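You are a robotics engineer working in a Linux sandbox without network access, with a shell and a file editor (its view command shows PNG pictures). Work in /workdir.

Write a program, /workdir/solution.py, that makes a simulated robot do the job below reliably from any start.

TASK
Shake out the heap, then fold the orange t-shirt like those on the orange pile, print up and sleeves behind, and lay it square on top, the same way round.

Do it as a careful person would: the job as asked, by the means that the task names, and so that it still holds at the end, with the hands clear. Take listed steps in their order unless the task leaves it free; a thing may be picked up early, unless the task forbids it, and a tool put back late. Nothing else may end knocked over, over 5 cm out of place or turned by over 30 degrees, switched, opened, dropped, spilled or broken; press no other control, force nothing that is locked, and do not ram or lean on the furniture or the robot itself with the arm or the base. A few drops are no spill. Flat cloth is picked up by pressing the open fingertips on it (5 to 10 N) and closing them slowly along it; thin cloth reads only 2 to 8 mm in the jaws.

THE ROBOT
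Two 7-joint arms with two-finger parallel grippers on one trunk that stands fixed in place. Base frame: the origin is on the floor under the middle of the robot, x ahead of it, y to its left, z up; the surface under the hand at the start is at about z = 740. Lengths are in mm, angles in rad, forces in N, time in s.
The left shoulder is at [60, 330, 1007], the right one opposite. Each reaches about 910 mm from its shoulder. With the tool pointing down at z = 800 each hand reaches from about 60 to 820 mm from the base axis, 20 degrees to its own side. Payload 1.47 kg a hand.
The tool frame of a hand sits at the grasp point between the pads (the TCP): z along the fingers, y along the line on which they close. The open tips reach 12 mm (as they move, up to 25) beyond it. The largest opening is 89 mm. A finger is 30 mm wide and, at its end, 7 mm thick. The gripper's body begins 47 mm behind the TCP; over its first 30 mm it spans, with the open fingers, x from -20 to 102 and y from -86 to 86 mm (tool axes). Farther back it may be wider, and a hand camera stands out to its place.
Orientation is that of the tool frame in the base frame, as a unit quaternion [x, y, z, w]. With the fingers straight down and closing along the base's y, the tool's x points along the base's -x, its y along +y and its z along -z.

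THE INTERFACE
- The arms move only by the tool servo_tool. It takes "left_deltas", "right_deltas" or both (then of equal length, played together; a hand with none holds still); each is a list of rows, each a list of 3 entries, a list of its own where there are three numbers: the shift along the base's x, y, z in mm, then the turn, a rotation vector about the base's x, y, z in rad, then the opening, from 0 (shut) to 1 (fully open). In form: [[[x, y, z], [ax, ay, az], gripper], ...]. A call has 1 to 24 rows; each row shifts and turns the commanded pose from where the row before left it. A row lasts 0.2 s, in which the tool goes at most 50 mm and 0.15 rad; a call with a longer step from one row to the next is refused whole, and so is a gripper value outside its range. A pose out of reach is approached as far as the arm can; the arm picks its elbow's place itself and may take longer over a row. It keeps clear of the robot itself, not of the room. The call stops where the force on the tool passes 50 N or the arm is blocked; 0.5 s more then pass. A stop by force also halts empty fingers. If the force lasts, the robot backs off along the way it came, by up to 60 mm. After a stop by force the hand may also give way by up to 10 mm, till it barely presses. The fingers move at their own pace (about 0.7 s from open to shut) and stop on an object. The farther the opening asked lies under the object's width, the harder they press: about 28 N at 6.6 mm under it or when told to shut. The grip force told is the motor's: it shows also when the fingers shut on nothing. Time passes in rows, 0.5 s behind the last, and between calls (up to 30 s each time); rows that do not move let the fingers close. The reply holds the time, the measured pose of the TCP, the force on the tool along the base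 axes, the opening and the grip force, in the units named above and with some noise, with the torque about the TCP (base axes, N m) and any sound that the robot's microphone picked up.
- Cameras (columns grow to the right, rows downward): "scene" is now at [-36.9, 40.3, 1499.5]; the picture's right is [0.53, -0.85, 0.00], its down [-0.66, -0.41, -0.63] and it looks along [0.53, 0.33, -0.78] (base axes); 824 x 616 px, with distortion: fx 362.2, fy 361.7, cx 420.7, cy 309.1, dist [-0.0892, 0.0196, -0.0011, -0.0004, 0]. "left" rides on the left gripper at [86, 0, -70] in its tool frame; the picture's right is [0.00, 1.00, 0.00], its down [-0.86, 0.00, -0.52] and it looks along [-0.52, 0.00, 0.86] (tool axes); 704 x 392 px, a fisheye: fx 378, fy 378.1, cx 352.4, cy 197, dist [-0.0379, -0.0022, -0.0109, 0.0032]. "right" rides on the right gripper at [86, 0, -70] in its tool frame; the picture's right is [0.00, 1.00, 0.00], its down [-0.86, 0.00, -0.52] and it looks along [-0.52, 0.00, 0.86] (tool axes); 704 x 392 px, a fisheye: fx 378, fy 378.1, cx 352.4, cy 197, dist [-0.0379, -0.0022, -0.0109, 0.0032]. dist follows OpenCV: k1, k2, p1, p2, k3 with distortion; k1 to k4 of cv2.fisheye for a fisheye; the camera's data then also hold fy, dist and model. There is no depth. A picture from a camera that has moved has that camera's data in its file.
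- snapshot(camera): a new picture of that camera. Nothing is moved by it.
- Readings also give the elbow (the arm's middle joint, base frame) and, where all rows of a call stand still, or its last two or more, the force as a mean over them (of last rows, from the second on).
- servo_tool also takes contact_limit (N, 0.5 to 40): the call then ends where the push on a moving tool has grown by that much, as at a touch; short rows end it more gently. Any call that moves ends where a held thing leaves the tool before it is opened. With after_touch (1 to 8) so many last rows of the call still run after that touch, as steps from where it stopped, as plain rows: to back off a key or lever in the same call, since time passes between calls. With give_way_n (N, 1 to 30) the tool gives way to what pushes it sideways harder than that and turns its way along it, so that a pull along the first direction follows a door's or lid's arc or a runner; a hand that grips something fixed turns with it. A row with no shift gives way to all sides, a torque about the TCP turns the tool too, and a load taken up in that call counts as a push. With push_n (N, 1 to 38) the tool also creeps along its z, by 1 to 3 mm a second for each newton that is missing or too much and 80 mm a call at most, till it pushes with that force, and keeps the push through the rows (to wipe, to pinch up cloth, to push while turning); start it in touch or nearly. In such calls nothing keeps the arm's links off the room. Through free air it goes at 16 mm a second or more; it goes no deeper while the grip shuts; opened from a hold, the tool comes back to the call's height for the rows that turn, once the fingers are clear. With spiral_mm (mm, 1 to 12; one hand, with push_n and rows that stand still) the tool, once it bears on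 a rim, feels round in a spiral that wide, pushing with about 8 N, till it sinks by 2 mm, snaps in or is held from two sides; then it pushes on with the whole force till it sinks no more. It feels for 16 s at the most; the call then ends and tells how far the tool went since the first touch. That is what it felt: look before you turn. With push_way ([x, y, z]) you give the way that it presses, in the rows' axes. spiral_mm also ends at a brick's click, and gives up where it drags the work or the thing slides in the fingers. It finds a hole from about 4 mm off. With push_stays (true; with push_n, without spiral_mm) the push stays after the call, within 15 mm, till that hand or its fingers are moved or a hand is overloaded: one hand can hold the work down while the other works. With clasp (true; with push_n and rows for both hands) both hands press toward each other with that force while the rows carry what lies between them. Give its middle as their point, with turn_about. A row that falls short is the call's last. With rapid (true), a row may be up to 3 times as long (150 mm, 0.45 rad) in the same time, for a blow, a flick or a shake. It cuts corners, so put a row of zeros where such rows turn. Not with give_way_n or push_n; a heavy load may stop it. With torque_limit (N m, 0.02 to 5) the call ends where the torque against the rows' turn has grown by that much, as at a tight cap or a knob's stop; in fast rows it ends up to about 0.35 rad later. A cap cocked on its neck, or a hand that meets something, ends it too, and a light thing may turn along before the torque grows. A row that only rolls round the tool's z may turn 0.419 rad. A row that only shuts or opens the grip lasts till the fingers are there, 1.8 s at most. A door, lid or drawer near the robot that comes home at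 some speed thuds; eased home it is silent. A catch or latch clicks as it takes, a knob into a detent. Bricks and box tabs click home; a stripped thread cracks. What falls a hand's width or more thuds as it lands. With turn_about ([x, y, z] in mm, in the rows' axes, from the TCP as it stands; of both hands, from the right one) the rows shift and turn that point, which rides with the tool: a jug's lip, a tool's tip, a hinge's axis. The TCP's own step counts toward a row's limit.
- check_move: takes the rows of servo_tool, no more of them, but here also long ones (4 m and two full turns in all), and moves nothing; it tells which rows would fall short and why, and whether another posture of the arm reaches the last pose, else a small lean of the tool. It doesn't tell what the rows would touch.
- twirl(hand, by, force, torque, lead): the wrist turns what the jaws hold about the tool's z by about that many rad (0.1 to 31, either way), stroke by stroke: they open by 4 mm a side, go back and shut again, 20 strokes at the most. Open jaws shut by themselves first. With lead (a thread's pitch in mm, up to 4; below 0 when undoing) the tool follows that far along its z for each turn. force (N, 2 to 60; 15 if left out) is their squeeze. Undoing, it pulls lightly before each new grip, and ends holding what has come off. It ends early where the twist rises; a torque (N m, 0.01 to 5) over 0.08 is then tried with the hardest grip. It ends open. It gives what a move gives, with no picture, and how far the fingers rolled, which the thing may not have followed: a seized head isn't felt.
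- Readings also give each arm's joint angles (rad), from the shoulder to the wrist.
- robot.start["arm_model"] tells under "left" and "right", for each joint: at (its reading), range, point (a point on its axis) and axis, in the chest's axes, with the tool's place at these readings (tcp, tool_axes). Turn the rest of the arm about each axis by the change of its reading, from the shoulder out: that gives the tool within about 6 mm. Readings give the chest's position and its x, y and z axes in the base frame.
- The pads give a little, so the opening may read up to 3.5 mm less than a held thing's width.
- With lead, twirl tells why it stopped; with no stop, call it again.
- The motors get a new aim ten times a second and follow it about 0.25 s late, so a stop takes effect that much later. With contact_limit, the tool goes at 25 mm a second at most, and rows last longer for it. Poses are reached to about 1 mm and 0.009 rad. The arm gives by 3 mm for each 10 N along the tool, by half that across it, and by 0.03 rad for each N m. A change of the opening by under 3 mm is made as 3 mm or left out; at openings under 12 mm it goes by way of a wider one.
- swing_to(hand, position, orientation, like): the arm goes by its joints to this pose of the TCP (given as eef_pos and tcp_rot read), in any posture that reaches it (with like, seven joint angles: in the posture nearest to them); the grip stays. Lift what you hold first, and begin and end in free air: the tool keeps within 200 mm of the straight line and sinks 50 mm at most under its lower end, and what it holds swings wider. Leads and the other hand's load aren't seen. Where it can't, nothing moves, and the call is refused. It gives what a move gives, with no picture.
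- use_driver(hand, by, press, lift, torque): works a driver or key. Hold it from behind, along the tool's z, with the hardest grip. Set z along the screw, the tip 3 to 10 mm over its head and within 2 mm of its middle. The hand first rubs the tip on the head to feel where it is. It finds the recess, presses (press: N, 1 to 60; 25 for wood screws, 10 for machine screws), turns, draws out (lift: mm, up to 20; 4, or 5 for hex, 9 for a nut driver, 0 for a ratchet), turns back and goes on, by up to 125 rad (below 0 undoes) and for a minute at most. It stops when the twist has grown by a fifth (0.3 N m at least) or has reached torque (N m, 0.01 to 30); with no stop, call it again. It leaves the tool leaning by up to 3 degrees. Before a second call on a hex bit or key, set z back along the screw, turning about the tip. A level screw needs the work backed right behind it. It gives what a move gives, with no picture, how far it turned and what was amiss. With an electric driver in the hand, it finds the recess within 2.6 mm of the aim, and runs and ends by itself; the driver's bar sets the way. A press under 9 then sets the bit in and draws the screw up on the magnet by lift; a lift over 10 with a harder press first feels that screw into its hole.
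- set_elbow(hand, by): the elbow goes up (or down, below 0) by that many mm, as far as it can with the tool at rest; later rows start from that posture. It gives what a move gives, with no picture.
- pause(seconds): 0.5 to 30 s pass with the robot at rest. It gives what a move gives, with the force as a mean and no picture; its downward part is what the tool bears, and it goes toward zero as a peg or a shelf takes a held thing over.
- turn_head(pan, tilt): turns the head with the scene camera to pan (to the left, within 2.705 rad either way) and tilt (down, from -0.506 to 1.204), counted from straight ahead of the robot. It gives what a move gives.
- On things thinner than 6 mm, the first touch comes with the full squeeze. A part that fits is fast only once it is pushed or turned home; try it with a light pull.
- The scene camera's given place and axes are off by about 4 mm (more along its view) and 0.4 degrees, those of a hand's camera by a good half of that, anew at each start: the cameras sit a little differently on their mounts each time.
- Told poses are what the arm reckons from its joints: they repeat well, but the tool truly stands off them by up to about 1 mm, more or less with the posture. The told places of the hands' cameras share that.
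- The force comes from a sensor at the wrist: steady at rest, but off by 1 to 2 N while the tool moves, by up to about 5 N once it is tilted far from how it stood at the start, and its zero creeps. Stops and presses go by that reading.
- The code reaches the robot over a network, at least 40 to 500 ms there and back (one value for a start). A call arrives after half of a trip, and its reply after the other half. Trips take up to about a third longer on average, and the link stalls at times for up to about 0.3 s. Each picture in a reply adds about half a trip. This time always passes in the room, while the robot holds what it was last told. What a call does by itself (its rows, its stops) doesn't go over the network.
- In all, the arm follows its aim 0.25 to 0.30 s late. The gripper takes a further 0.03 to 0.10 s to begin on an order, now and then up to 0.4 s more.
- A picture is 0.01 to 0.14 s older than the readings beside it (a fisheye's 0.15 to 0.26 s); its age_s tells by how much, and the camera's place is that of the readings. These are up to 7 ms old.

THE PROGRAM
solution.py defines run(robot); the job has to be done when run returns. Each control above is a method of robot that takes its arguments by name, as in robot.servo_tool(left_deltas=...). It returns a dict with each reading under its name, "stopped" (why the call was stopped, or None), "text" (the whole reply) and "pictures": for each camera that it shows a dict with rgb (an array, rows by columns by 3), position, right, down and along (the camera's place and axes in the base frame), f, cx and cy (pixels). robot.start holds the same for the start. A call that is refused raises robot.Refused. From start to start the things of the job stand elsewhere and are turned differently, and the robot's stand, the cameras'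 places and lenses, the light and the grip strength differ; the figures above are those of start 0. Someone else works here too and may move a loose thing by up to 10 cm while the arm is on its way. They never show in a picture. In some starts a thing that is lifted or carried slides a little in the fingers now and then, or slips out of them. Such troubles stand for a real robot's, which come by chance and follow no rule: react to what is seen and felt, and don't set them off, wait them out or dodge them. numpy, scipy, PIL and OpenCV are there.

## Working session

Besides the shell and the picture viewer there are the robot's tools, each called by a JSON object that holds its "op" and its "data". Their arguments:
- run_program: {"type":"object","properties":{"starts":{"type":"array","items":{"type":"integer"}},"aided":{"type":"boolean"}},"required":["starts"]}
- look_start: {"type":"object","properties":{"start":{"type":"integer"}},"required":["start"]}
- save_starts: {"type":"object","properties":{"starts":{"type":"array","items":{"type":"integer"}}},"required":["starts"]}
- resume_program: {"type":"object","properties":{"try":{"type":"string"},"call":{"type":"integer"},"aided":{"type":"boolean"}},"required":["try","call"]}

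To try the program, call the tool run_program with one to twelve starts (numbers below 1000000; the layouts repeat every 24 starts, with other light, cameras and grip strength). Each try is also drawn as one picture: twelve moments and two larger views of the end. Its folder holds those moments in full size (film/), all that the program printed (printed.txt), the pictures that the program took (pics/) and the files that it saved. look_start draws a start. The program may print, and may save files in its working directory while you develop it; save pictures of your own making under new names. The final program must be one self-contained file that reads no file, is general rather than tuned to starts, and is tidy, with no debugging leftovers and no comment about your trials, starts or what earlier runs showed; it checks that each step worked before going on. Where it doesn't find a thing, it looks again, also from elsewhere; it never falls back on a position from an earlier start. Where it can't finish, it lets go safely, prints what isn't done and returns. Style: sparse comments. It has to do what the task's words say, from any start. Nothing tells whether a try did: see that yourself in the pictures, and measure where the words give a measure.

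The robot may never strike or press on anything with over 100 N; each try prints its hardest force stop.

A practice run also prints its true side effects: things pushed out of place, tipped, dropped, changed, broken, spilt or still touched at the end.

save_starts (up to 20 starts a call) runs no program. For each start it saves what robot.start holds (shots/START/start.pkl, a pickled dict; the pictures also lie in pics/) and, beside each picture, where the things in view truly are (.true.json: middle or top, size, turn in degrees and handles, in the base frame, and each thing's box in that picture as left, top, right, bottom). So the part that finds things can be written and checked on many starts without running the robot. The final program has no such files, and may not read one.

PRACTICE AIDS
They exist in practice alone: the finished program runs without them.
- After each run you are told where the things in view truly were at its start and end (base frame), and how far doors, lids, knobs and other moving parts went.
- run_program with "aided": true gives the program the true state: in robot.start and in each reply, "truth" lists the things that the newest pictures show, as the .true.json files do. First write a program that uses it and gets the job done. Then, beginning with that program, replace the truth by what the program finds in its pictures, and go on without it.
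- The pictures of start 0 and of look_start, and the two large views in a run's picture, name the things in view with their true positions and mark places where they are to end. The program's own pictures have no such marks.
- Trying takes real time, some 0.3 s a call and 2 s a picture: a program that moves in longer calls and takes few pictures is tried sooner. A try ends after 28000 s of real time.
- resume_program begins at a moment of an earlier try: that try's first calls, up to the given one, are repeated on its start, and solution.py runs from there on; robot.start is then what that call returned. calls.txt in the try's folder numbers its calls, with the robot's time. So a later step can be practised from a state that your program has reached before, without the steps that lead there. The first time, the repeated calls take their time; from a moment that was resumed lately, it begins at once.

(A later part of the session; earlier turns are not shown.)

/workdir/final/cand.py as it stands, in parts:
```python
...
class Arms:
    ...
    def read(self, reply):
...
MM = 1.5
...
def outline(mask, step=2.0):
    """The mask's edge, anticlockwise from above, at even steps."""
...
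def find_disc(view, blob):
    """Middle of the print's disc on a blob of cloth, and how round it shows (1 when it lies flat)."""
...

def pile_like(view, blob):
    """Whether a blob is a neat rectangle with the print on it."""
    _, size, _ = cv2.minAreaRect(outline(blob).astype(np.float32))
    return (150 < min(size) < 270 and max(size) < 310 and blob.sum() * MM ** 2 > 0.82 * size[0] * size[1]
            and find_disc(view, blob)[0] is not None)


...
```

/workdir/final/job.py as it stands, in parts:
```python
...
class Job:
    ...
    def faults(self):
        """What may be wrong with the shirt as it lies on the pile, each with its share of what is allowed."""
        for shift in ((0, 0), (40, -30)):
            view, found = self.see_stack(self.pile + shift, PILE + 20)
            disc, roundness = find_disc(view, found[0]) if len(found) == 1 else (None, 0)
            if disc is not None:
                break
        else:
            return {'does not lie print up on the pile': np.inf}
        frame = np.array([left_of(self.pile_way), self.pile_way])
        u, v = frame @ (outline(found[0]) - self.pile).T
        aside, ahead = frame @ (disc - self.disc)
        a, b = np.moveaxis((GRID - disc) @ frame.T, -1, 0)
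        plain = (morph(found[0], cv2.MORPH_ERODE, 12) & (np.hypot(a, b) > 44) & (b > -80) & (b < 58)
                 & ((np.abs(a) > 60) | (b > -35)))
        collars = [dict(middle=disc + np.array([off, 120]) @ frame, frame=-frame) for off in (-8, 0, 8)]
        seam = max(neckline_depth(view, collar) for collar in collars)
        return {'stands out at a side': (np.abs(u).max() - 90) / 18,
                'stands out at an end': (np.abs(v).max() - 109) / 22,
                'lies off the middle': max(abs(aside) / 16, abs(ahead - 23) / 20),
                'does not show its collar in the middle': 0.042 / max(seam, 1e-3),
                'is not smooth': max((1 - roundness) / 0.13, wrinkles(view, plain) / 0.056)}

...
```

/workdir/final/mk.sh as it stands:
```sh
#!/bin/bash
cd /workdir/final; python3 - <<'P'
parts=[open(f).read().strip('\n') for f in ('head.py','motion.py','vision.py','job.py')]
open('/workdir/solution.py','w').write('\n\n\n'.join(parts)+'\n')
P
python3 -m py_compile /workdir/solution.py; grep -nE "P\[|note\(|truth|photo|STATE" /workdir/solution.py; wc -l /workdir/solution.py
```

```bash
cd /workdir/dev; cat t_chk.py; ls /workdir/runs | sed 's/_start.*//' | sort | uniq -c; cat ve.py; cat vrej.py
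```

```text
import sys
from vv import *
from multiprocessing import Pool
key=lambda f:int(os.path.basename(f).split('_')[0])
def one(d):
    R=sorted(glob.glob(d+'/pics/*_right.png'),key=key)
    if len(R)<5: return None
    dev=os.path.exists(d+'/log.txt'); q=None; top=0
    if dev:
        L=open(d+'/log.txt').read().splitlines(); c=[l for l in L if l.split()[1]=='corners']
        if not c: return None
        q=c[-1].split('corners')[1]; top=float([l for l in L if 'truth pressed' in l][-1].split()[-1]); pp=R[-6:-4]
    else:
        pp=R[-4:-2]; c=[l for l in open(d+'/printed.txt') if l.startswith('patted')]
        if c: q=c[-1].split('corners')[1].split('neck')[0]; top=float(c[-1].split()[-1])
    v=top_view([load(f) for f in pp],34); P=[b for b in blobs(cloth_mask(v)[0]) if pile_like(v,b)]
    if not P: return d+' nopile'
    centre,_,turn=cv2.minAreaRect(outline(P[0]).astype(np.float32)); c=np.array(centre); d0=find_disc(v,P[0])[0]
    way=max((polar(np.radians(turn+k)) for k in (0,90,180,270)),key=lambda w:w@(c-d0)); fr=np.array([left_of(way),way])
    v=top_view([load(f) for f in R[-2:]],62); b=min(blobs(cloth_mask(v)[0]),key=lambda b:np.linalg.norm(GRID[b].mean(0)-c))
    o=(outline(b)-c)@fr.T; _,size,_=cv2.minAreaRect(o.astype(np.float32)); m,r=find_disc(v,b)
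    if m is None: return d+' nodisc'
    cd=[(su*o[:,0]+sv*o[:,1]).max() for su,sv in((1,-1),(-1,-1),(1,1),(-1,1))]
    s=f"{d[14:]:14s} vmin {o[:,1].min():.0f} vmax {o[:,1].max():.0f} u {o[:,0].min():.0f} {o[:,0].max():.0f} fill {b.sum()*MM**2/size[0]/size[1]:.3f} area {b.sum()*MM**2/1000:.1f} diag {np.round(cd).astype(int)} disc {(fr@(m-d0)).round().astype(int)} r {r:.2f}"
    if q:
        q=np.array([float(x) for x in re.findall(r'-?\d+\.?\d*',q)]).reshape(4,2); g=lambda su,sv:q[np.argmax(su*q[:,0]+sv*q[:,1])].astype(int)
        s+=f" | near {g(1,-1)} {g(-1,-1)} far {g(1,1)} {g(-1,1)} top {top:.0f}"
    return s
if __name__=='__main__':
    with Pool(8) as p: print('\n'.join(x for x in p.map(one,[d for r in sys.argv[1:] for d in sorted(glob.glob(f'/workdir/runs/{r}_start*'))]) if x))
      1 002
      1 004
      6 005
     12 006
      1 007
     12 008
      1 009
      1 010
      1 011
     12 012
     12 013
     12 014
     12 015
     12 016
     12 017
     12 018
     12 019
     12 020
     12 021
     12 022
     12 023
     12 024
      1 025
      1 026
      1 027
      1 028
      1 029
     12 030
import sys
from vv import *
# true top pile shirt: x, y, turn, by layout
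PT={12:(432,-91,-91),13:(392,-78,-84),14:(410,40,-84),15:(451,25,-96),16:(399,-13,-83),17:(507,-112,-91),18:(403,-64,-86),19:(396,114,-95),20:(354,38,-80),21:(486,-35,-93),22:(383,68,-85),23:(405,10,-92)}
if os.path.exists('pt.json'): PT.update({int(k):v for k,v in json.load(open('pt.json')).items()})
def measure(d,k=0):
    st=int(d.split('start')[-1]); x,y,t=PT[st%24]; c=np.array([x,y],float); a=np.radians(t+90)
    fs=sorted(glob.glob(d+'/pics/*_right.png'),key=lambda f:int(os.path.basename(f).split('_')[0]))
    fs=fs[len(fs)-2-2*k:len(fs)-2*k]
    v=top_view([load(f) for f in fs],55)
    b=min(blobs(cloth_mask(v)[0]), key=lambda b: np.linalg.norm(GRID[b].mean(0) - c))
    fr=np.array([left_of(polar(a)),polar(a)]); o=(outline(b)-c)@fr.T
    m,r=find_disc(v,b); A,B=np.moveaxis((GRID-m)@fr.T,-1,0)
    plain = (morph(b, cv2.MORPH_ERODE, 12) & (np.hypot(A, B) > 44) & (B > -80) & (B < 58) & ((np.abs(A) > 60) | (B > -35)))
    seam=max(neckline_depth(v,dict(middle=m+np.array([off,120])@fr,frame=-fr)) for off in (-8,0,8))
    _,size,turn=cv2.minAreaRect(o.astype(np.float32))
    print(st,'u',o[:,0].min().round(),o[:,0].max().round(),'v',o[:,1].min().round(),o[:,1].max().round(),'size',np.sort(size).round(),'turn',round(float(wrap(turn,90)),1),'fill',round(b.sum()*MM**2/size[0]/size[1],2),'disc',(fr@(m-c)).round(),'round %.2f wr %.3f seam %.3f'%(r,wrinkles(v,plain),seam))
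    s=0.7; im=own(v,c,a,U=(-135,135),V=(-145,150),s=s,marks=(),gain=1.0)
    cv2.rectangle(im,(int((135-94.5)/s),int((150-114.5)/s)),(int((135+94.5)/s),int((150+114.5)/s)),(0,255,255),1)
    return im,str(st)
if __name__=='__main__':
    R=[measure(d) for d in sorted(glob.glob(f'/workdir/runs/{sys.argv[1]}_start*'),key=lambda d:int(d.split('start')[-1])) if len(glob.glob(d+'/pics/*_right.png'))>=5]
    sheet([r[0] for r in R],4,'/tmp/v.png',[r[1] for r in R])
from ve import *
R=[]
for d in sys.argv[1:]:
    d='/workdir/runs/'+d.replace(':','_start')
    n=(len(glob.glob(d+'/pics/*_right.png'))-1)//2
    for k in range(n-2,-1,-2):
        im,l=measure(d,k); R.append((im,f'{l} try {(n-k)//2}'))
sheet([r[0] for r in R],5,'/tmp/v.png',[r[1] for r in R],0.85)
```

```bash
cd /workdir/final; sed -n 300,320p job.py; cat /workdir/dev/var2.py; cat /workdir/dev/mkvar.sh
```

```text
    def fold_over(self, side, edge, crease, level, stack):
        """Turn the edge over the crease to that level of the shirt, and brush it flat on leaving."""
        way = -side * self.frame[0]
        self.take({'left': (self.place(*edge), way)}, 4, 0.34)
        start, heading = self.arms.tip('left'), self.arms.pose['left'][3]
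        reach = (self.top - start) @ way - crease
        rise = (level - edge[1]) * self.frame[1]
        twist = 2 * wrap(angle(self.frame[1]) - heading, np.pi)

        def pose(along, gap, share=1.0, opening=0.0):
            return hover('left', start + along * way + share * rise, gap, heading + share * twist, opening)

        self.arms.go({'left': [pose(0.25 * reach, 0.4 * reach + 3, 0.1), pose(0.9 * reach, 0.8 * reach + 3, 0.45),
                               pose(1.5 * reach, 0.55 * reach + stack / 2, 0.8), pose(2 * reach, stack)]}, step=25)
        if not self.arms.holds('left'):
            raise Trouble('the edge slipped')
        self.arms.go({'left': [pose(2 * reach + along, stack + up, opening=0.22)
                               for along, up in ((0, -1), (1, -1), (30, 12), (45, 80))]}, step=30)

    def excess(self, side):
        """The point that stands out farthest on that side of the strip, and by how much."""
ORDER=[289,293,291,297,301,313,317,290,295,305,307,309]
SUBS=[("leave = ((4, 0, 0.3), (19, 1, 0.6), (20, 1, 0.6), (82, 1, 0.6), (102, 90, 0.6))",
       "leave = ((4, 0, 0.3), (19, V['up'], 0.6), (20, V['up'], 0.6), (V['far'], V['up'], 0.6), (V['far'] + 20, 90, 0.6))")]
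def VARY(k):
    return dict(up=(2,-1,-4)[k%3], far=(82,82,78)[k%3])
#!/bin/bash
# candidate + text substitutions + a run() that stops at the first judgement
cd /workdir/dev; python3 - "$@" <<'P'
import sys
s=open('/workdir/final/cand.py').read()
v={}; exec(open('var2.py').read(),v)
for a,b in v['SUBS']:
    assert s.count(a)==1,a
    s=s.replace(a,b)
s=s[:s.index('def run(robot):')]+open('res_head.py').read()+open('var2.py').read()+'''
V = VARY(ORDER.index(START))
def run(robot):
    global STOP_AT
    STOP_AT = 330
    print('V', V)
    job = Job(robot); robot.turn_head(pan=0.0, tilt=1.0)
    pat = job.pat
    def pat2():
        global STOP_AT
        STOP_AT = 900; show(job, 'released'); pat()
    def judge():
        print('shares', [round(float(v), 2) for v in job.faults().values()]); show(job, 'patted'); job.undone = None
        return 'finished'
    job.pat, job.judge = pat2, judge
    job.work()
'''
open('/workdir/solution.py','w').write(s)
P
python3 -m py_compile /workdir/solution.py
```

```bash
cd /workdir/dev; python3 t_chk.py 021 022 023 024 030 2>&1 | cut -c1-230
```

```text
021_start169   vmin -105 vmax 130 u -90 83 fill 0.937 area 38.2 diag [174 179 202 212] disc [-6 45] r 0.94 | near [  77 -102] [-83 -99] far [ 81 134] [-93 128] top 810
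021_start170   vmin -113 vmax 103 u -93 102 fill 0.890 area 37.6 diag [177 182 180 177] disc [10  8] r 0.88 | near [ 90 -94] [ -76 -115] far [101  79] [-88  95] top 818
021_start171   vmin -110 vmax 121 u -96 85 fill 0.918 area 37.6 diag [177 190 182 191] disc [-6 25] r 0.99 | near [  83 -106] [ -92 -108] far [ 76 111] [-100  101] top 815
021_start172   vmin -110 vmax 101 u -89 95 fill 0.926 area 36.0 diag [196 172 163 179] disc [6 9] r 0.92 | near [  99 -104] [ -70 -104] far [85 79] [-87  95] top 840
021_start173   vmin -113 vmax 116 u -87 104 fill 0.883 area 38.5 diag [173 187 196 186] disc [ 5 20] r 0.97 | near [  64 -113] [ -88 -116] far [104  96] [-94 102] top 815
021_start175   vmin -115 vmax 118 u -93 102 fill 0.919 area 40.2 diag [201 179 194 189] disc [ 6 24] r 0.91 | near [  99 -113] [ -75 -116] far [ 85 113] [-95  98] top 812
021_start176   vmin -103 vmax 132 u -100 103 fill 0.901 area 39.8 diag [176 173 203 197] disc [17 49] r 0.87 | near [ 98 -88] [-64 -83] far [ 79 140] [-104   98] top 833
021_start177   vmin -110 vmax 103 u -92 92 fill 0.888 area 34.4 diag [172 184 164 166] disc [-11  14] r 0.69 | near [  80 -100] [ -79 -113] far [90 57] [-85  64] top 832
021_start179   vmin -107 vmax 114 u -95 96 fill 0.926 area 38.8 diag [189 183 192 190] disc [ 4 14] r 0.99 | near [  85 -110] [ -89 -107] far [ 96 101] [-97  97] top 811
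021_start181   vmin -113 vmax 114 u -95 107 fill 0.923 area 40.1 diag [209 177 190 187] disc [ 9 18] r 0.96 | near [ 109 -113] [ -68 -115] far [ 85 107] [-97  90] top 810
021_start189   vmin -116 vmax 107 u -83 100 fill 0.916 area 36.7 diag [201 168 181 176] disc [ 5 15] r 0.98 | near [  92 -111] [-56 -98] far [ 84 104] [-88  97] top 823
021_start235   vmin -111 vmax 127 u -100 88 fill 0.921 area 40.9 diag [187 200 195 196] disc [-1 34] r 0.97 | near [  87 -115] [ -98 -116] far [ 79 118] [-93 108] top 810
022_start193   vmin -109 vmax 125 u -95 100 fill 0.957 area 40.7 diag [197 181 202 201] disc [ 1 34] r 0.98 | near [ 104 -101] [ -79 -108] far [ 89 123] [-96 112] top 809
022_start194   vmin -114 vmax 113 u -98 91 fill 0.933 area 40.0 diag [178 205 188 190] disc [-5 18] r 0.94 | near [  81 -107] [ -99 -110] far [ 95 101] [-91 104] top 814
022_start195   vmin -103 vmax 127 u -93 97 fill 0.911 area 38.4 diag [181 168 195 199] disc [ 2 39] r 0.95 | near [ 97 -94] [-75 -99] far [ 76 131] [-92 116] top 810
022_start197   vmin -102 vmax 124 u -95 100 fill 0.938 area 39.3 diag [188 172 201 198] disc [12 33] r 0.97 | near [100 -96] [ -72 -101] far [ 83 124] [-100  102] top 813
022_start199   vmin -108 vmax 130 u -98 95 fill 0.903 area 41.3 diag [193 187 197 205] disc [-4 44] r 0.96 | near [  96 -102] [ -94 -101] far [ 83 128] [-84 133] top 808
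022_start200   vmin -109 vmax 106 u -95 88 fill 0.905 area 35.4 diag [173 183 177 188] disc [-6 11] r 0.89 | near [  81 -105] [ -82 -109] far [ 88 100] [-98  96] top 816
022_start201   vmin -112 vmax 119 u -89 94 fill 0.941 area 37.4 diag [187 171 189 185] disc [ 5 23] r 0.92 | near [ 97 -97] [ -68 -114] far [ 80 116] [-94  98] top 812
022_start203   vmin -107 vmax 123 u -103 90 fill 0.912 area 40.3 diag [178 199 191 197] disc [-6 25] r 0.94 | near [  85 -103] [ -97 -111] far [ 98 107] [-91 103] top 809
022_start205   vmin -106 vmax 121 u -86 96 fill 0.938 area 37.9 diag [194 170 196 189] disc [ 4 25] r 0.97 | near [  95 -109] [ -68 -107] far [ 94 112] [-94 106] top 811
022_start213   vmin -104 vmax 128 u -98 89 fill 0.899 area 38.6 diag [162 187 197 204] disc [-4 33] r 0.91 | near [ 75 -98] [ -88 -107] far [ 91 118] [-94 119] top 814
023_start276   vmin -118 vmax 107 u -94 98 fill 0.891 area 38.3 diag [184 197 177 182] disc [2 7] r 0.98
023_start277   vmin -113 vmax 112 u -87 101 fill 0.913 area 37.8 diag [188 180 185 182] disc [ 4 18] r 0.94
023_start278   vmin -109 vmax 122 u -84 103 fill 0.947 area 40.5 diag [201 174 209 191] disc [ 7 35] r 0.95
023_start279   vmin -101 vmax 116 u -90 93 fill 0.933 area 36.8 diag [174 174 194 199] disc [ 2 30] r 0.95
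023_start280   vmin -111 vmax 105 u -92 101 fill 0.934 area 37.9 diag [192 188 186 174] disc [ 3 10] r 0.98
023_start281   vmin -114 vmax 121 u -91 94 fill 0.957 area 41.2 diag [200 192 196 196] disc [ 1 31] r 0.99
023_start282   vmin -108 vmax 121 u -95 94 fill 0.944 area 40.2 diag [193 184 190 198] disc [ 0 26] r 0.94
023_start283   vmin -103 vmax 125 u -91 90 fill 0.908 area 37.3 diag [171 171 193 205] disc [-4 38] r 0.97
023_start284   vmin -110 vmax 117 u -95 92 fill 0.924 area 39.1 diag [187 181 185 201] disc [ 3 20] r 0.90
023_start285   vmin -106 vmax 114 u -84 100 fill 0.940 area 38.0 diag [189 170 202 186] disc [ 8 24] r 0.95
023_start286   vmin -112 vmax 118 u -94 105 fill 0.948 area 42.7 diag [197 192 201 197] disc [ 4 30] r 0.96
023_start287   vmin -113 vmax 113 u -92 92 fill 0.907 area 37.6 diag [184 192 181 192] disc [-5 14] r 0.97
024_start264   vmin -110 vmax 121 u -85 96 fill 0.906 area 36.6 diag [181 179 192 184] disc [ 2 18] r 0.96
024_start265   vmin -119 vmax 108 u -86 98 fill 0.886 area 36.7 diag [203 170 164 186] disc [ 6 22] r 0.88
024_start266   vmin -112 vmax 122 u -96 91 fill 0.923 area 40.2 diag [194 179 192 202] disc [-3 26] r 0.98
024_start267   vmin -104 vmax 121 u -84 100 fill 0.943 area 38.9 diag [192 170 197 193] disc [ 7 30] r 0.97
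024_start268   vmin -107 vmax 118 u -92 97 fill 0.937 area 38.8 diag [194 171 194 198] disc [ 7 32] r 0.98
024_start269   vmin -106 vmax 120 u -84 90 fill 0.942 area 37.0 diag [178 175 190 194] disc [ 3 29] r 0.98
024_start270   vmin -113 vmax 112 u -94 93 fill 0.913 area 37.9 diag [189 183 183 188] disc [-5  9] r 0.94
024_start271   vmin -104 vmax 122 u -94 99 fill 0.885 area 38.5 diag [170 178 204 209] disc [-1 33] r 0.95
024_start272   vmin -105 vmax 118 u -90 101 fill 0.939 area 39.6 diag [193 173 202 197] disc [ 8 29] r 0.96
024_start273   vmin -112 vmax 116 u -92 97 fill 0.927 area 39.3 diag [183 192 193 191] disc [ 0 21] r 0.97
024_start274   vmin -103 vmax 121 u -101 93 fill 0.883 area 37.5 diag [188 174 180 200] disc [-3 24] r 0.89
024_start275   vmin -120 vmax 113 u -98 90 fill 0.935 area 40.5 diag [197 207 182 179] disc [ 2 15] r 0.94
030_start289   vmin -112 vmax 116 u -90 92 fill 0.916 area 37.3 diag [181 183 185 191] disc [ 0 19] r 0.98 | near [  78 -108] [ -84 -105] far [93 99] [-93 108] top 812
030_start290   vmin -116 vmax 113 u -99 94 fill 0.893 area 39.3 diag [189 195 189 185] disc [-1 15] r 0.92 | near [  79 -113] [ -93 -110] far [ 93 101] [-94 103] top 816
030_start291   vmin -112 vmax 124 u -89 94 fill 0.922 area 39.7 diag [189 172 197 199] disc [ 4 28] r 0.95 | near [  84 -110] [ -68 -110] far [ 92 111] [-93 113] top 813
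030_start293   vmin -118 vmax 113 u -89 94 fill 0.937 area 39.3 diag [205 192 181 185] disc [-1 16] r 0.88 | near [  96 -116] [ -88 -113] far [ 86 105] [-94 102] top 816
030_start297   vmin -109 vmax 106 u -91 100 fill 0.849 area 34.9 diag [167 177 183 183] disc [10 10] r 0.91 | near [ 87 -80] [ -82 -103] far [107  89] [-93  94] top 821
030_start301   vmin -112 vmax 112 u -93 98 fill 0.918 area 39.1 diag [184 193 192 190] disc [-2 20] r 0.95 | near [  71 -116] [-100 -106] far [100  97] [-96 103] top 813
030_start305   vmin -102 vmax 126 u -88 92 fill 0.935 area 38.1 diag [170 171 202 199] disc [ 2 37] r 0.97 | near [ 90 -92] [-65 -89] far [ 93 116] [-81 119] top 823
030_start307   vmin -119 vmax 123 u -86 108 fill 0.937 area 43.8 diag [210 184 206 189] disc [14 36] r 0.96 | near [ 105 -106] [ -81 -106] far [ 95 129] [-80 120] top 812
030_start309   vmin -112 vmax 122 u -96 86 fill 0.936 area 39.6 diag [187 197 179 197] disc [-5 24] r 0.97 | near [  80 -110] [-101 -105] far [ 75 117] [-97 116] top 809
030_start313   vmin -110 vmax 126 u -91 97 fill 0.938 area 41.3 diag [190 183 202 204] disc [ 7 33] r 0.94 | near [  87 -109] [ -88 -104] far [ 94 116] [-94 118] top 808
030_start317   vmin -116 vmax 114 u -93 91 fill 0.930 area 39.2 diag [191 191 187 178] disc [-2 16] r 0.92 | near [  87 -108] [ -90 -105] far [ 94 104] [-86  99] top 811
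```

```bash
cd /workdir/final; python3 - <<'P'
s=open('job.py').read()
a="leave = ((4, 0, 0.3), (19, 1, 0.6), (20, 1, 0.6), (82, 1, 0.6), (102, 90, 0.6))"
assert a in s
s=s.replace(a,"leave = ((4, 0, 0.3), (19, -3, 0.6), (20, -3, 0.6), (79, -3, 0.6), (99, 90, 0.6))")
a="""        return {'stands out at a side': (np.abs(u).max() - 90) / 18,
                'stands out at an end': (np.abs(v).max() - 109) / 22,
"""
assert a in s
s=s.replace(a,"""        diagonal = min((end * v + u).max() + (end * v - u).max() for end in (1, -1)) / 2
        return {'stands out at a side': (np.abs(u).max() - 90) / 18,
                'stands out at an end': (np.abs(v).max() - 109) / 22,
                'is not square': max((1 - rectangle(found[0])[1]) / 0.13, (209 - diagonal) / 36),
""")
open('job.py','w').write(s)
s=open('vision.py').read()
a='''def pile_like(view, blob):
    """Whether a blob is a neat rectangle with the print on it."""
    _, size, _ = cv2.minAreaRect(outline(blob).astype(np.float32))
    return (150 < min(size) < 270 and max(size) < 310 and blob.sum() * MM ** 2 > 0.82 * size[0] * size[1]
            and find_disc(view, blob)[0] is not None)
'''
assert a in s
s=s.replace(a,'''def rectangle(blob):
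    """The sides of the smallest rectangle round a blob, and the share of it that the blob fills."""
    _, size, _ = cv2.minAreaRect(outline(blob).astype(np.float32))
    return size, blob.sum() * MM ** 2 / (size[0] * size[1])


def pile_like(view, blob):
    """Whether a blob is a neat rectangle with the print on it."""
    size, filled = rectangle(blob)
    return 150 < min(size) < 270 and max(size) < 310 and filled > 0.82 and find_disc(view, blob)[0] is not None
''')
open('vision.py','w').write(s)
P
./mk.sh; awk 'length>120' /workdir/solution.py; cd /workdir/dev; python3 fake.py 022_start194 194 2>&1 | tail -5; sed -n 285,300p /workdir/final/job.py; cp /workdir/solution.py /workdir/final/cand.py
```

```text
1025 /workdir/solution.py
Done: the shirt lies folded on its pile
        """Whether the shirt lies open, print down, with its collar toward the robot."""
        self.set_frame(collar)
        own = self.own
        sides = [self.edge_at(side, v) for side in (1, -1) for v in (215, 260, 305)]
        sleeves = [(side * own[own[:, 1] < 215, 0]).max() for side in (1, -1)]
        hem = min(own[np.abs(own[:, 0] - u) < 15, 1].max(initial=0) for u in (-110, 0, 110))
        skew = angle(self.frame @ collar['frame'][1]) - np.pi / 2
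        spread = 140 < min(sides) and max(sides) < 175 and min(sleeves) > 200 and hem > LENGTH - 20
        in_reach = self.frame[1, 0] > 0.75 and self.shoulder_pinch('right', CREASE, 40) is not None
        return spread and abs(skew) < 0.12 and in_reach and not self.face_up(collar)

    def sleeve_tip(self, side):
        own = self.own
        return own[np.argmax(np.where(own[:, 1] < 230, own @ (polar(0.1) * [side, 1]), 0))]

    def fold_over(self, side, edge, crease, level, stack):
```

{"op": "run_program", "data": {"starts": [336,337,338,339,340,341,342,343,344,345,346,347]}}

```text
start 336: the program ran to its end; ended at 253 s after 130 calls; force stops 0; side effects: none; picture: runs/031_start336/film.png
truly, at the start (base frame, mm): orange t-shirt middle [441.0, 376.0, 772.0], its own corners (two of the hem, then the upper outer ends) [[438.0, 438.0, 742.0], [438.0, 389.0, 741.0], [345.0, 344.0, 741.0], [512.0, 424.0, 741.0]], the middle of its top edge [420.0, 288.0, 744.0], 20% lying open; folded orange t-shirt middle [353.0, 34.0, 771.0], turned -83.0 degrees; folded orange t-shirt middle [365.0, 43.0, 750.0], turned -85.0 degrees; card tray middle [615.0, -45.0, 762.0], turned -90.0 degrees
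truly, at the end (base frame, mm): orange t-shirt middle [349.0, 40.0, 793.0], its own corners (two of the hem, then the upper outer ends) [[418.0, 70.0, 790.0], [422.0, 40.0, 790.0], [408.0, 70.0, 789.0], [403.0, -7.0, 797.0]], the middle of its top edge [459.0, 31.0, 783.0], 27% lying open; folded orange t-shirt middle [353.0, 34.0, 771.0], turned -83.0 degrees; folded orange t-shirt middle [365.0, 43.0, 750.0], turned -85.0 degrees
Done: the shirt lies folded on its pile

start 337: the program ran to its end; ended at 208 s after 113 calls; force stops 0; side effects: none; picture: runs/031_start337/film.png
truly, at the start (base frame, mm): orange t-shirt middle [419.0, 384.0, 772.0], its own corners (two of the hem, then the upper outer ends) [[422.0, 322.0, 742.0], [422.0, 371.0, 741.0], [515.0, 416.0, 741.0], [348.0, 336.0, 741.0]], the middle of its top edge [440.0, 472.0, 744.0], 20% lying open; folded orange t-shirt middle [356.0, 15.0, 771.0], turned -94.0 degrees; folded orange t-shirt middle [366.0, 14.0, 750.0], turned -97.0 degrees; card tray middle [615.0, -45.0, 762.0], turned -90.0 degrees
truly, at the end (base frame, mm): orange t-shirt middle [351.0, 17.0, 793.0], its own corners (two of the hem, then the upper outer ends) [[419.0, 22.0, 789.0], [423.0, -1.0, 788.0], [414.0, 48.0, 791.0], [399.0, -30.0, 795.0]], the middle of its top edge [472.0, 8.0, 781.0], 29% lying open; folded orange t-shirt middle [356.0, 15.0, 771.0], turned -94.0 degrees; folded orange t-shirt middle [366.0, 14.0, 750.0], turned -97.0 degrees
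truly, parts that move: blue box inner wall turns from 90 (shut) to 0 (open) degrees: -0 at the start, -0 to -0 on the way, -0 at the end
Done: the shirt lies folded on its pile

start 338: the program ran to its end; ended at 232 s after 109 calls; force stops 0; side effects: none; picture: runs/031_start338/film.png
truly, at the start (base frame, mm): orange t-shirt middle [469.0, 434.0, 772.0], its own corners (two of the hem, then the upper outer ends) [[472.0, 372.0, 742.0], [471.0, 421.0, 741.0], [565.0, 466.0, 741.0], [398.0, 387.0, 741.0]], the middle of its top edge [490.0, 523.0, 744.0], 20% lying open; folded orange t-shirt middle [387.0, 42.0, 771.0], turned -87.0 degrees; folded orange t-shirt middle [398.0, 47.0, 750.0], turned -90.0 degrees
truly, at the end (base frame, mm): orange t-shirt middle [388.0, 42.0, 793.0], its own corners (two of the hem, then the upper outer ends) [[449.0, 65.0, 791.0], [446.0, 37.0, 789.0], [452.0, 93.0, 791.0], [442.0, 17.0, 796.0]], the middle of its top edge [508.0, 41.0, 771.0], 28% lying open; folded orange t-shirt middle [387.0, 42.0, 771.0], turned -87.0 degrees; folded orange t-shirt middle [398.0, 47.0, 750.0], turned -90.0 degrees
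truly, parts that move: blue box inner wall turns from 90 (shut) to 0 (open) degrees: -0 at the start, -0 to -0 on the way, -0 at the end; blue box wall top turns from 90 (shut) to 0 (open) degrees: -0 at the start, -0 to -0 on the way, -0 at the end
Done: the shirt lies folded on its pile

start 339: the program ran to its end; ended at 218 s after 109 calls; force stops 0; side effects: none; picture: runs/031_start339/film.png
truly, at the start (base frame, mm): orange t-shirt middle [569.0, 334.0, 772.0], its own corners (two of the hem, then the upper outer ends) [[572.0, 272.0, 742.0], [571.0, 321.0, 741.0], [665.0, 366.0, 741.0], [498.0, 287.0, 741.0]], the middle of its top edge [590.0, 423.0, 744.0], 20% lying open; folded orange t-shirt middle [512.0, -80.0, 771.0], turned -88.0 degrees; folded orange t-shirt middle [522.0, -76.0, 750.0], turned -91.0 degrees
truly, at the end (base frame, mm): orange t-shirt middle [502.0, -78.0, 793.0], its own corners (two of the hem, then the upper outer ends) [[576.0, -65.0, 789.0], [587.0, -94.0, 790.0], [544.0, -51.0, 790.0], [547.0, -120.0, 795.0]], the middle of its top edge [595.0, -96.0, 783.0], 27% lying open; folded orange t-shirt middle [512.0, -80.0, 771.0], turned -88.0 degrees; folded orange t-shirt middle [522.0, -76.0, 750.0], turned -91.0 degrees
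truly, parts that move: blue box inner wall turns from 90 (shut) to 0 (open) degrees: -0 at the start, -0 to -0 on the way, -0 at the end; blue box wall top turns from 90 (shut) to 0 (open) degrees: -0 at the start, -0 to -0 on the way, -0 at the end
Done: the shirt lies folded on its pile

start 340: the program ran to its end; ended at 203 s after 109 calls; force stops 0; side effects: none; picture: runs/031_start340/film.png
truly, at the start (base frame, mm): orange t-shirt middle [419.0, 434.0, 772.0], its own corners (two of the hem, then the upper outer ends) [[422.0, 372.0, 742.0], [422.0, 421.0, 741.0], [515.0, 466.0, 741.0], [348.0, 386.0, 741.0]], the middle of its top edge [440.0, 522.0, 744.0], 20% lying open; folded orange t-shirt middle [326.0, 1.0, 771.0], turned -89.0 degrees; folded orange t-shirt middle [336.0, 4.0, 750.0], turned -92.0 degrees; card tray middle [600.0, 26.0, 762.0], turned -90.0 degrees
truly, at the end (base frame, mm): orange t-shirt middle [315.0, -4.0, 793.0], its own corners (two of the hem, then the upper outer ends) [[394.0, 13.0, 790.0], [393.0, -22.0, 790.0], [366.0, 26.0, 790.0], [363.0, -41.0, 796.0]], the middle of its top edge [411.0, -24.0, 783.0], 28% lying open; folded orange t-shirt middle [326.0, 1.0, 771.0], turned -89.0 degrees; folded orange t-shirt middle [336.0, 4.0, 750.0], turned -92.0 degrees
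truly, parts that move: blue box inner wall turns from 90 (shut) to 0 (open) degrees: -0 at the start, -0 to -0 on the way, -0 at the end; blue box wall top turns from 90 (shut) to 0 (open) degrees: -0 at the start, -0 to -0 on the way, -0 at the end; blue box front wall turns from 90 (shut) to 0 (open) degrees: -0 at the start, -0 to -0 on the way, -0 at the end
Done: the shirt lies folded on its pile

start 341: the program ran to its end; ended at 227 s after 109 calls; force stops 0; side effects: none; picture: runs/031_start341/film.png
truly, at the start (base frame, mm): orange t-shirt middle [569.0, 334.0, 772.0], its own corners (two of the hem, then the upper outer ends) [[572.0, 272.0, 742.0], [572.0, 321.0, 741.0], [665.0, 366.0, 741.0], [498.0, 286.0, 741.0]], the middle of its top edge [590.0, 422.0, 744.0], 20% lying open; folded orange t-shirt middle [504.0, -46.0, 771.0], turned -87.0 degrees; folded orange t-shirt middle [515.0, -41.0, 750.0], turned -90.0 degrees; card tray middle [765.0, -95.0, 762.0], turned -90.0 degrees
truly, at the end (base frame, mm): orange t-shirt middle [494.0, -47.0, 793.0], its own corners (two of the hem, then the upper outer ends) [[565.0, -28.0, 791.0], [580.0, -68.0, 789.0], [530.0, -7.0, 790.0], [547.0, -77.0, 797.0]], the middle of its top edge [601.0, -58.0, 783.0], 29% lying open; folded orange t-shirt middle [504.0, -46.0, 771.0], turned -87.0 degrees; folded orange t-shirt middle [515.0, -41.0, 750.0], turned -90.0 degrees
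truly, parts that move: blue box inner wall turns from 90 (shut) to 0 (open) degrees: -0 at the start, -0 to -0 on the way, -0 at the end
Done: the shirt lies folded on its pile

start 342: the program ran to its end; ended at 213 s after 109 calls; force stops 0; side effects: none; picture: runs/031_start342/film.png
truly, at the start (base frame, mm): orange t-shirt middle [519.0, 434.0, 772.0], its own corners (two of the hem, then the upper outer ends) [[522.0, 372.0, 742.0], [522.0, 421.0, 741.0], [615.0, 466.0, 741.0], [448.0, 386.0, 741.0]], the middle of its top edge [540.0, 522.0, 744.0], 20% lying open; folded orange t-shirt middle [442.0, 63.0, 771.0], turned -82.0 degrees; folded orange t-shirt middle [454.0, 73.0, 750.0], turned -85.0 degrees
truly, at the end (base frame, mm): orange t-shirt middle [430.0, 63.0, 793.0], its own corners (two of the hem, then the upper outer ends) [[503.0, 104.0, 791.0], [509.0, 71.0, 792.0], [468.0, 89.0, 788.0], [482.0, 27.0, 795.0]], the middle of its top edge [541.0, 75.0, 788.0], 28% lying open; folded orange t-shirt middle [442.0, 63.0, 771.0], turned -82.0 degrees; folded orange t-shirt middle [454.0, 73.0, 750.0], turned -85.0 degrees
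truly, parts that move: blue box inner wall turns from 90 (shut) to 0 (open) degrees: -0 at the start, -0 to -0 on the way, -0 at the end; blue box wall top turns from 90 (shut) to 0 (open) degrees: -0 at the start, -0 to -0 on the way, -0 at the end
Done: the shirt lies folded on its pile

start 343: the program ran to its end; ended at 227 s after 109 calls; force stops 0; side effects: none; picture: runs/031_start343/film.png
truly, at the start (base frame, mm): orange t-shirt middle [469.0, 434.0, 772.0], its own corners (two of the hem, then the upper outer ends) [[472.0, 372.0, 742.0], [471.0, 421.0, 741.0], [565.0, 466.0, 741.0], [398.0, 387.0, 741.0]], the middle of its top edge [490.0, 523.0, 744.0], 20% lying open; folded orange t-shirt middle [404.0, 36.0, 771.0], turned -96.0 degrees; folded orange t-shirt middle [413.0, 34.0, 750.0], turned -98.0 degrees; card tray middle [665.0, 5.0, 762.0], turned -90.0 degrees; earplug case middle [430.0, -245.0, 749.0], turned -2.0 degrees
truly, at the end (base frame, mm): orange t-shirt middle [395.0, 33.0, 793.0], its own corners (two of the hem, then the upper outer ends) [[454.0, 47.0, 785.0], [452.0, 18.0, 790.0], [463.0, 65.0, 790.0], [443.0, -7.0, 795.0]], the middle of its top edge [520.0, 13.0, 779.0], 29% lying open; folded orange t-shirt middle [404.0, 36.0, 771.0], turned -96.0 degrees; folded orange t-shirt middle [413.0, 34.0, 750.0], turned -98.0 degrees
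truly, parts that move: blue box inner wall turns from 90 (shut) to 0 (open) degrees: -0 at the start, -0 to -0 on the way, -0 at the end; blue box wall top turns from 90 (shut) to 0 (open) degrees: -0 at the start, -0 to -0 on the way, -0 at the end
Done: the shirt lies folded on its pile

start 344: the program ran to its end; ended at 201 s after 109 calls; force stops 0; side effects: none; picture: runs/031_start344/film.png
truly, at the start (base frame, mm): orange t-shirt middle [469.0, 334.0, 772.0], its own corners (two of the hem, then the upper outer ends) [[472.0, 272.0, 742.0], [471.0, 321.0, 741.0], [565.0, 366.0, 741.0], [398.0, 287.0, 741.0]], the middle of its top edge [490.0, 423.0, 744.0], 20% lying open; folded orange t-shirt middle [391.0, -80.0, 771.0], turned -95.0 degrees; folded orange t-shirt middle [401.0, -81.0, 750.0], turned -98.0 degrees
truly, at the end (base frame, mm): orange t-shirt middle [386.0, -78.0, 793.0], its own corners (two of the hem, then the upper outer ends) [[451.0, -78.0, 791.0], [452.0, -99.0, 788.0], [429.0, -76.0, 788.0], [445.0, -115.0, 798.0]], the middle of its top edge [504.0, -88.0, 783.0], 28% lying open; folded orange t-shirt middle [391.0, -80.0, 771.0], turned -95.0 degrees; folded orange t-shirt middle [401.0, -81.0, 750.0], turned -98.0 degrees
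truly, parts that move: blue box inner wall turns from 90 (shut) to 0 (open) degrees: -0 at the start, -0 to -0 on the way, -0 at the end; blue box wall top turns from 90 (shut) to 0 (open) degrees: -0 at the start, -0 to -0 on the way, -0 at the end
Done: the shirt lies folded on its pile

start 345: the program ran to its end; ended at 211 s after 109 calls; force stops 0; side effects: none; picture: runs/031_start345/film.png
truly, at the start (base frame, mm): orange t-shirt middle [419.0, 384.0, 772.0], its own corners (two of the hem, then the upper outer ends) [[422.0, 322.0, 742.0], [422.0, 371.0, 741.0], [515.0, 416.0, 741.0], [348.0, 336.0, 741.0]], the middle of its top edge [440.0, 472.0, 744.0], 20% lying open; folded orange t-shirt middle [335.0, -22.0, 771.0], turned -88.0 degrees; folded orange t-shirt middle [345.0, -17.0, 750.0], turned -91.0 degrees; card tray middle [605.0, -39.0, 762.0], turned -88.0 degrees
truly, at the end (base frame, mm): orange t-shirt middle [323.0, -23.0, 793.0], its own corners (two of the hem, then the upper outer ends) [[398.0, -14.0, 791.0], [405.0, -29.0, 790.0], [362.0, -93.0, 789.0], [367.0, -62.0, 800.0]], the middle of its top edge [431.0, -29.0, 783.0], 27% lying open; folded orange t-shirt middle [335.0, -22.0, 771.0], turned -88.0 degrees; folded orange t-shirt middle [345.0, -17.0, 750.0], turned -91.0 degrees
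truly, parts that move: blue box inner wall turns from 90 (shut) to 0 (open) degrees: -0 at the start, -0 to -0 on the way, -0 at the end; blue box wall top turns from 90 (shut) to 0 (open) degrees: -0 at the start, -0 to -0 on the way, -0 at the end
Done: the shirt lies folded on its pile

start 346: the program ran to its end; ended at 243 s after 109 calls; force stops 0; side effects: none; picture: runs/031_start346/film.png
truly, at the start (base frame, mm): orange t-shirt middle [519.0, 334.0, 772.0], its own corners (two of the hem, then the upper outer ends) [[522.0, 272.0, 742.0], [521.0, 321.0, 741.0], [615.0, 366.0, 741.0], [448.0, 287.0, 741.0]], the middle of its top edge [540.0, 423.0, 744.0], 20% lying open; folded orange t-shirt middle [448.0, -48.0, 771.0], turned -79.0 degrees; folded orange t-shirt middle [458.0, -36.0, 750.0], turned -81.0 degrees; card tray middle [715.0, -95.0, 762.0], turned -90.0 degrees
truly, at the end (base frame, mm): orange t-shirt middle [437.0, -43.0, 793.0], its own corners (two of the hem, then the upper outer ends) [[492.0, -12.0, 788.0], [503.0, -37.0, 789.0], [491.0, 7.0, 793.0], [497.0, -73.0, 796.0]], the middle of its top edge [553.0, -39.0, 793.0], 29% lying open; folded orange t-shirt middle [448.0, -48.0, 771.0], turned -79.0 degrees; folded orange t-shirt middle [458.0, -36.0, 750.0], turned -81.0 degrees
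truly, parts that move: blue box inner wall turns from 90 (shut) to 0 (open) degrees: -0 at the start, -0 to -0 on the way, -0 at the end
Done: the shirt lies folded on its pile

start 347: the program ran to its end; ended at 220 s after 109 calls; force stops 0; side effects: none; picture: runs/031_start347/film.png
truly, at the start (base frame, mm): orange t-shirt middle [419.0, 434.0, 772.0], its own corners (two of the hem, then the upper outer ends) [[422.0, 372.0, 742.0], [421.0, 421.0, 741.0], [515.0, 466.0, 741.0], [348.0, 387.0, 741.0]], the middle of its top edge [440.0, 523.0, 744.0], 20% lying open; folded orange t-shirt middle [355.0, 47.0, 771.0], turned -88.0 degrees; folded orange t-shirt middle [365.0, 52.0, 750.0], turned -91.0 degrees; card tray middle [615.0, 5.0, 762.0], turned -90.0 degrees; earplug case middle [380.0, -245.0, 749.0], turned -2.0 degrees; preamp leaflet middle [824.0, 180.0, 873.0], turned -90.0 degrees
truly, at the end (base frame, mm): orange t-shirt middle [348.0, 45.0, 792.0], its own corners (two of the hem, then the upper outer ends) [[410.0, 60.0, 787.0], [417.0, 19.0, 790.0], [393.0, 76.0, 791.0], [394.0, 11.0, 795.0]], the middle of its top edge [471.0, 45.0, 783.0], 29% lying open; folded orange t-shirt middle [355.0, 47.0, 771.0], turned -88.0 degrees; folded orange t-shirt middle [365.0, 52.0, 750.0], turned -91.0 degrees
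truly, parts that move: blue box inner wall turns from 90 (shut) to 0 (open) degrees: -0 at the start, -0 to -0 on the way, -0 at the end; blue box wall top turns from 90 (shut) to 0 (open) degrees: -0 at the start, -0 to -0 on the way, -0 at the end
Done: the shirt lies folded on its pile
```

```bash
cp /workdir/solution.py /workdir/final/solution_031.py; cd /workdir/dev; python3 ve.py 031; python3 t_chk.py 031
```

```text
336 u -94.0 94.0 v -113.0 120.0 size [184. 231.] turn 5.3 fill 0.91 disc [ 7. -4.] round 0.95 wr 0.025 seam 0.068
337 u -91.0 95.0 v -116.0 122.0 size [184. 239.] turn 3.8 fill 0.91 disc [ 5. -4.] round 0.98 wr 0.022 seam 0.069
338 u -89.0 94.0 v -110.0 127.0 size [183. 237.] turn 2.0 fill 0.91 disc [1. 6.] round 0.95 wr 0.029 seam 0.082
339 u -93.0 98.0 v -113.0 107.0 size [182. 224.] turn 3.0 fill 0.94 disc [  6. -15.] round 0.99 wr 0.022 seam 0.051
340 u -100.0 87.0 v -123.0 106.0 size [187. 230.] turn -0.0 fill 0.92 disc [ -9. -17.] round 0.97 wr 0.025 seam 0.063
341 u -94.0 95.0 v -114.0 111.0 size [189. 225.] turn 0.1 fill 0.94 disc [  2. -14.] round 0.98 wr 0.023 seam 0.071
342 u -93.0 95.0 v -118.0 108.0 size [188. 226.] turn -0.7 fill 0.93 disc [  4. -19.] round 0.95 wr 0.028 seam 0.086
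343 u -100.0 83.0 v -119.0 119.0 size [183. 238.] turn 0.8 fill 0.94 disc [-8. -7.] round 0.95 wr 0.027 seam 0.085
344 u -82.0 103.0 v -119.0 119.0 size [184. 237.] turn -2.1 fill 0.91 disc [ 9. -9.] round 0.95 wr 0.026 seam 0.076
345 u -99.0 86.0 v -122.0 106.0 size [183. 229.] turn 2.0 fill 0.9 disc [ -1. -20.] round 0.97 wr 0.024 seam 0.088
346 u -95.0 97.0 v -122.0 112.0 size [184. 237.] turn 2.7 fill 0.92 disc [  1. -10.] round 0.94 wr 0.023 seam 0.074
347 u -90.0 93.0 v -114.0 123.0 size [183. 237.] turn 2.0 fill 0.95 disc [ 9. -1.] round 0.96 wr 0.029 seam 0.074
031_start336   vmin -111 vmax 119 u -95 92 fill 0.904 area 37.3 diag [189 172 186 183] disc [ 2 24] r 0.96
031_start337   vmin -113 vmax 121 u -89 93 fill 0.917 area 38.8 diag [188 177 189 189] disc [ 2 25] r 0.98
031_start338   vmin -109 vmax 123 u -89 91 fill 0.914 area 38.2 diag [179 181 192 204] disc [-4 33] r 0.95
031_start339   vmin -111 vmax 105 u -92 92 fill 0.938 area 36.8 diag [195 183 171 188] disc [ 2 12] r 0.99
031_start340   vmin -120 vmax 106 u -99 84 fill 0.925 area 38.3 diag [189 195 168 190] disc [-11  10] r 0.98
031_start341   vmin -112 vmax 108 u -96 90 fill 0.940 area 38.4 diag [190 192 178 185] disc [-4 13] r 0.98
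031_start342   vmin -115 vmax 107 u -93 92 fill 0.938 area 38.5 diag [196 188 184 182] disc [0 9] r 0.94
031_start343   vmin -115 vmax 120 u -96 84 fill 0.941 area 39.6 diag [181 194 181 201] disc [-8 22] r 0.94
031_start344   vmin -113 vmax 121 u -83 100 fill 0.910 area 38.5 diag [189 180 198 183] disc [ 5 23] r 0.94
031_start345   vmin -117 vmax 106 u -94 85 fill 0.918 area 36.6 diag [188 186 174 185] disc [-1 10] r 0.96
031_start346   vmin -115 vmax 115 u -93 96 fill 0.918 area 38.9 diag [203 169 182 196] disc [-1 22] r 0.95
031_start347   vmin -112 vmax 119 u -93 87 fill 0.954 area 39.6 diag [180 195 185 196] disc [ 3 24] r 0.97
```

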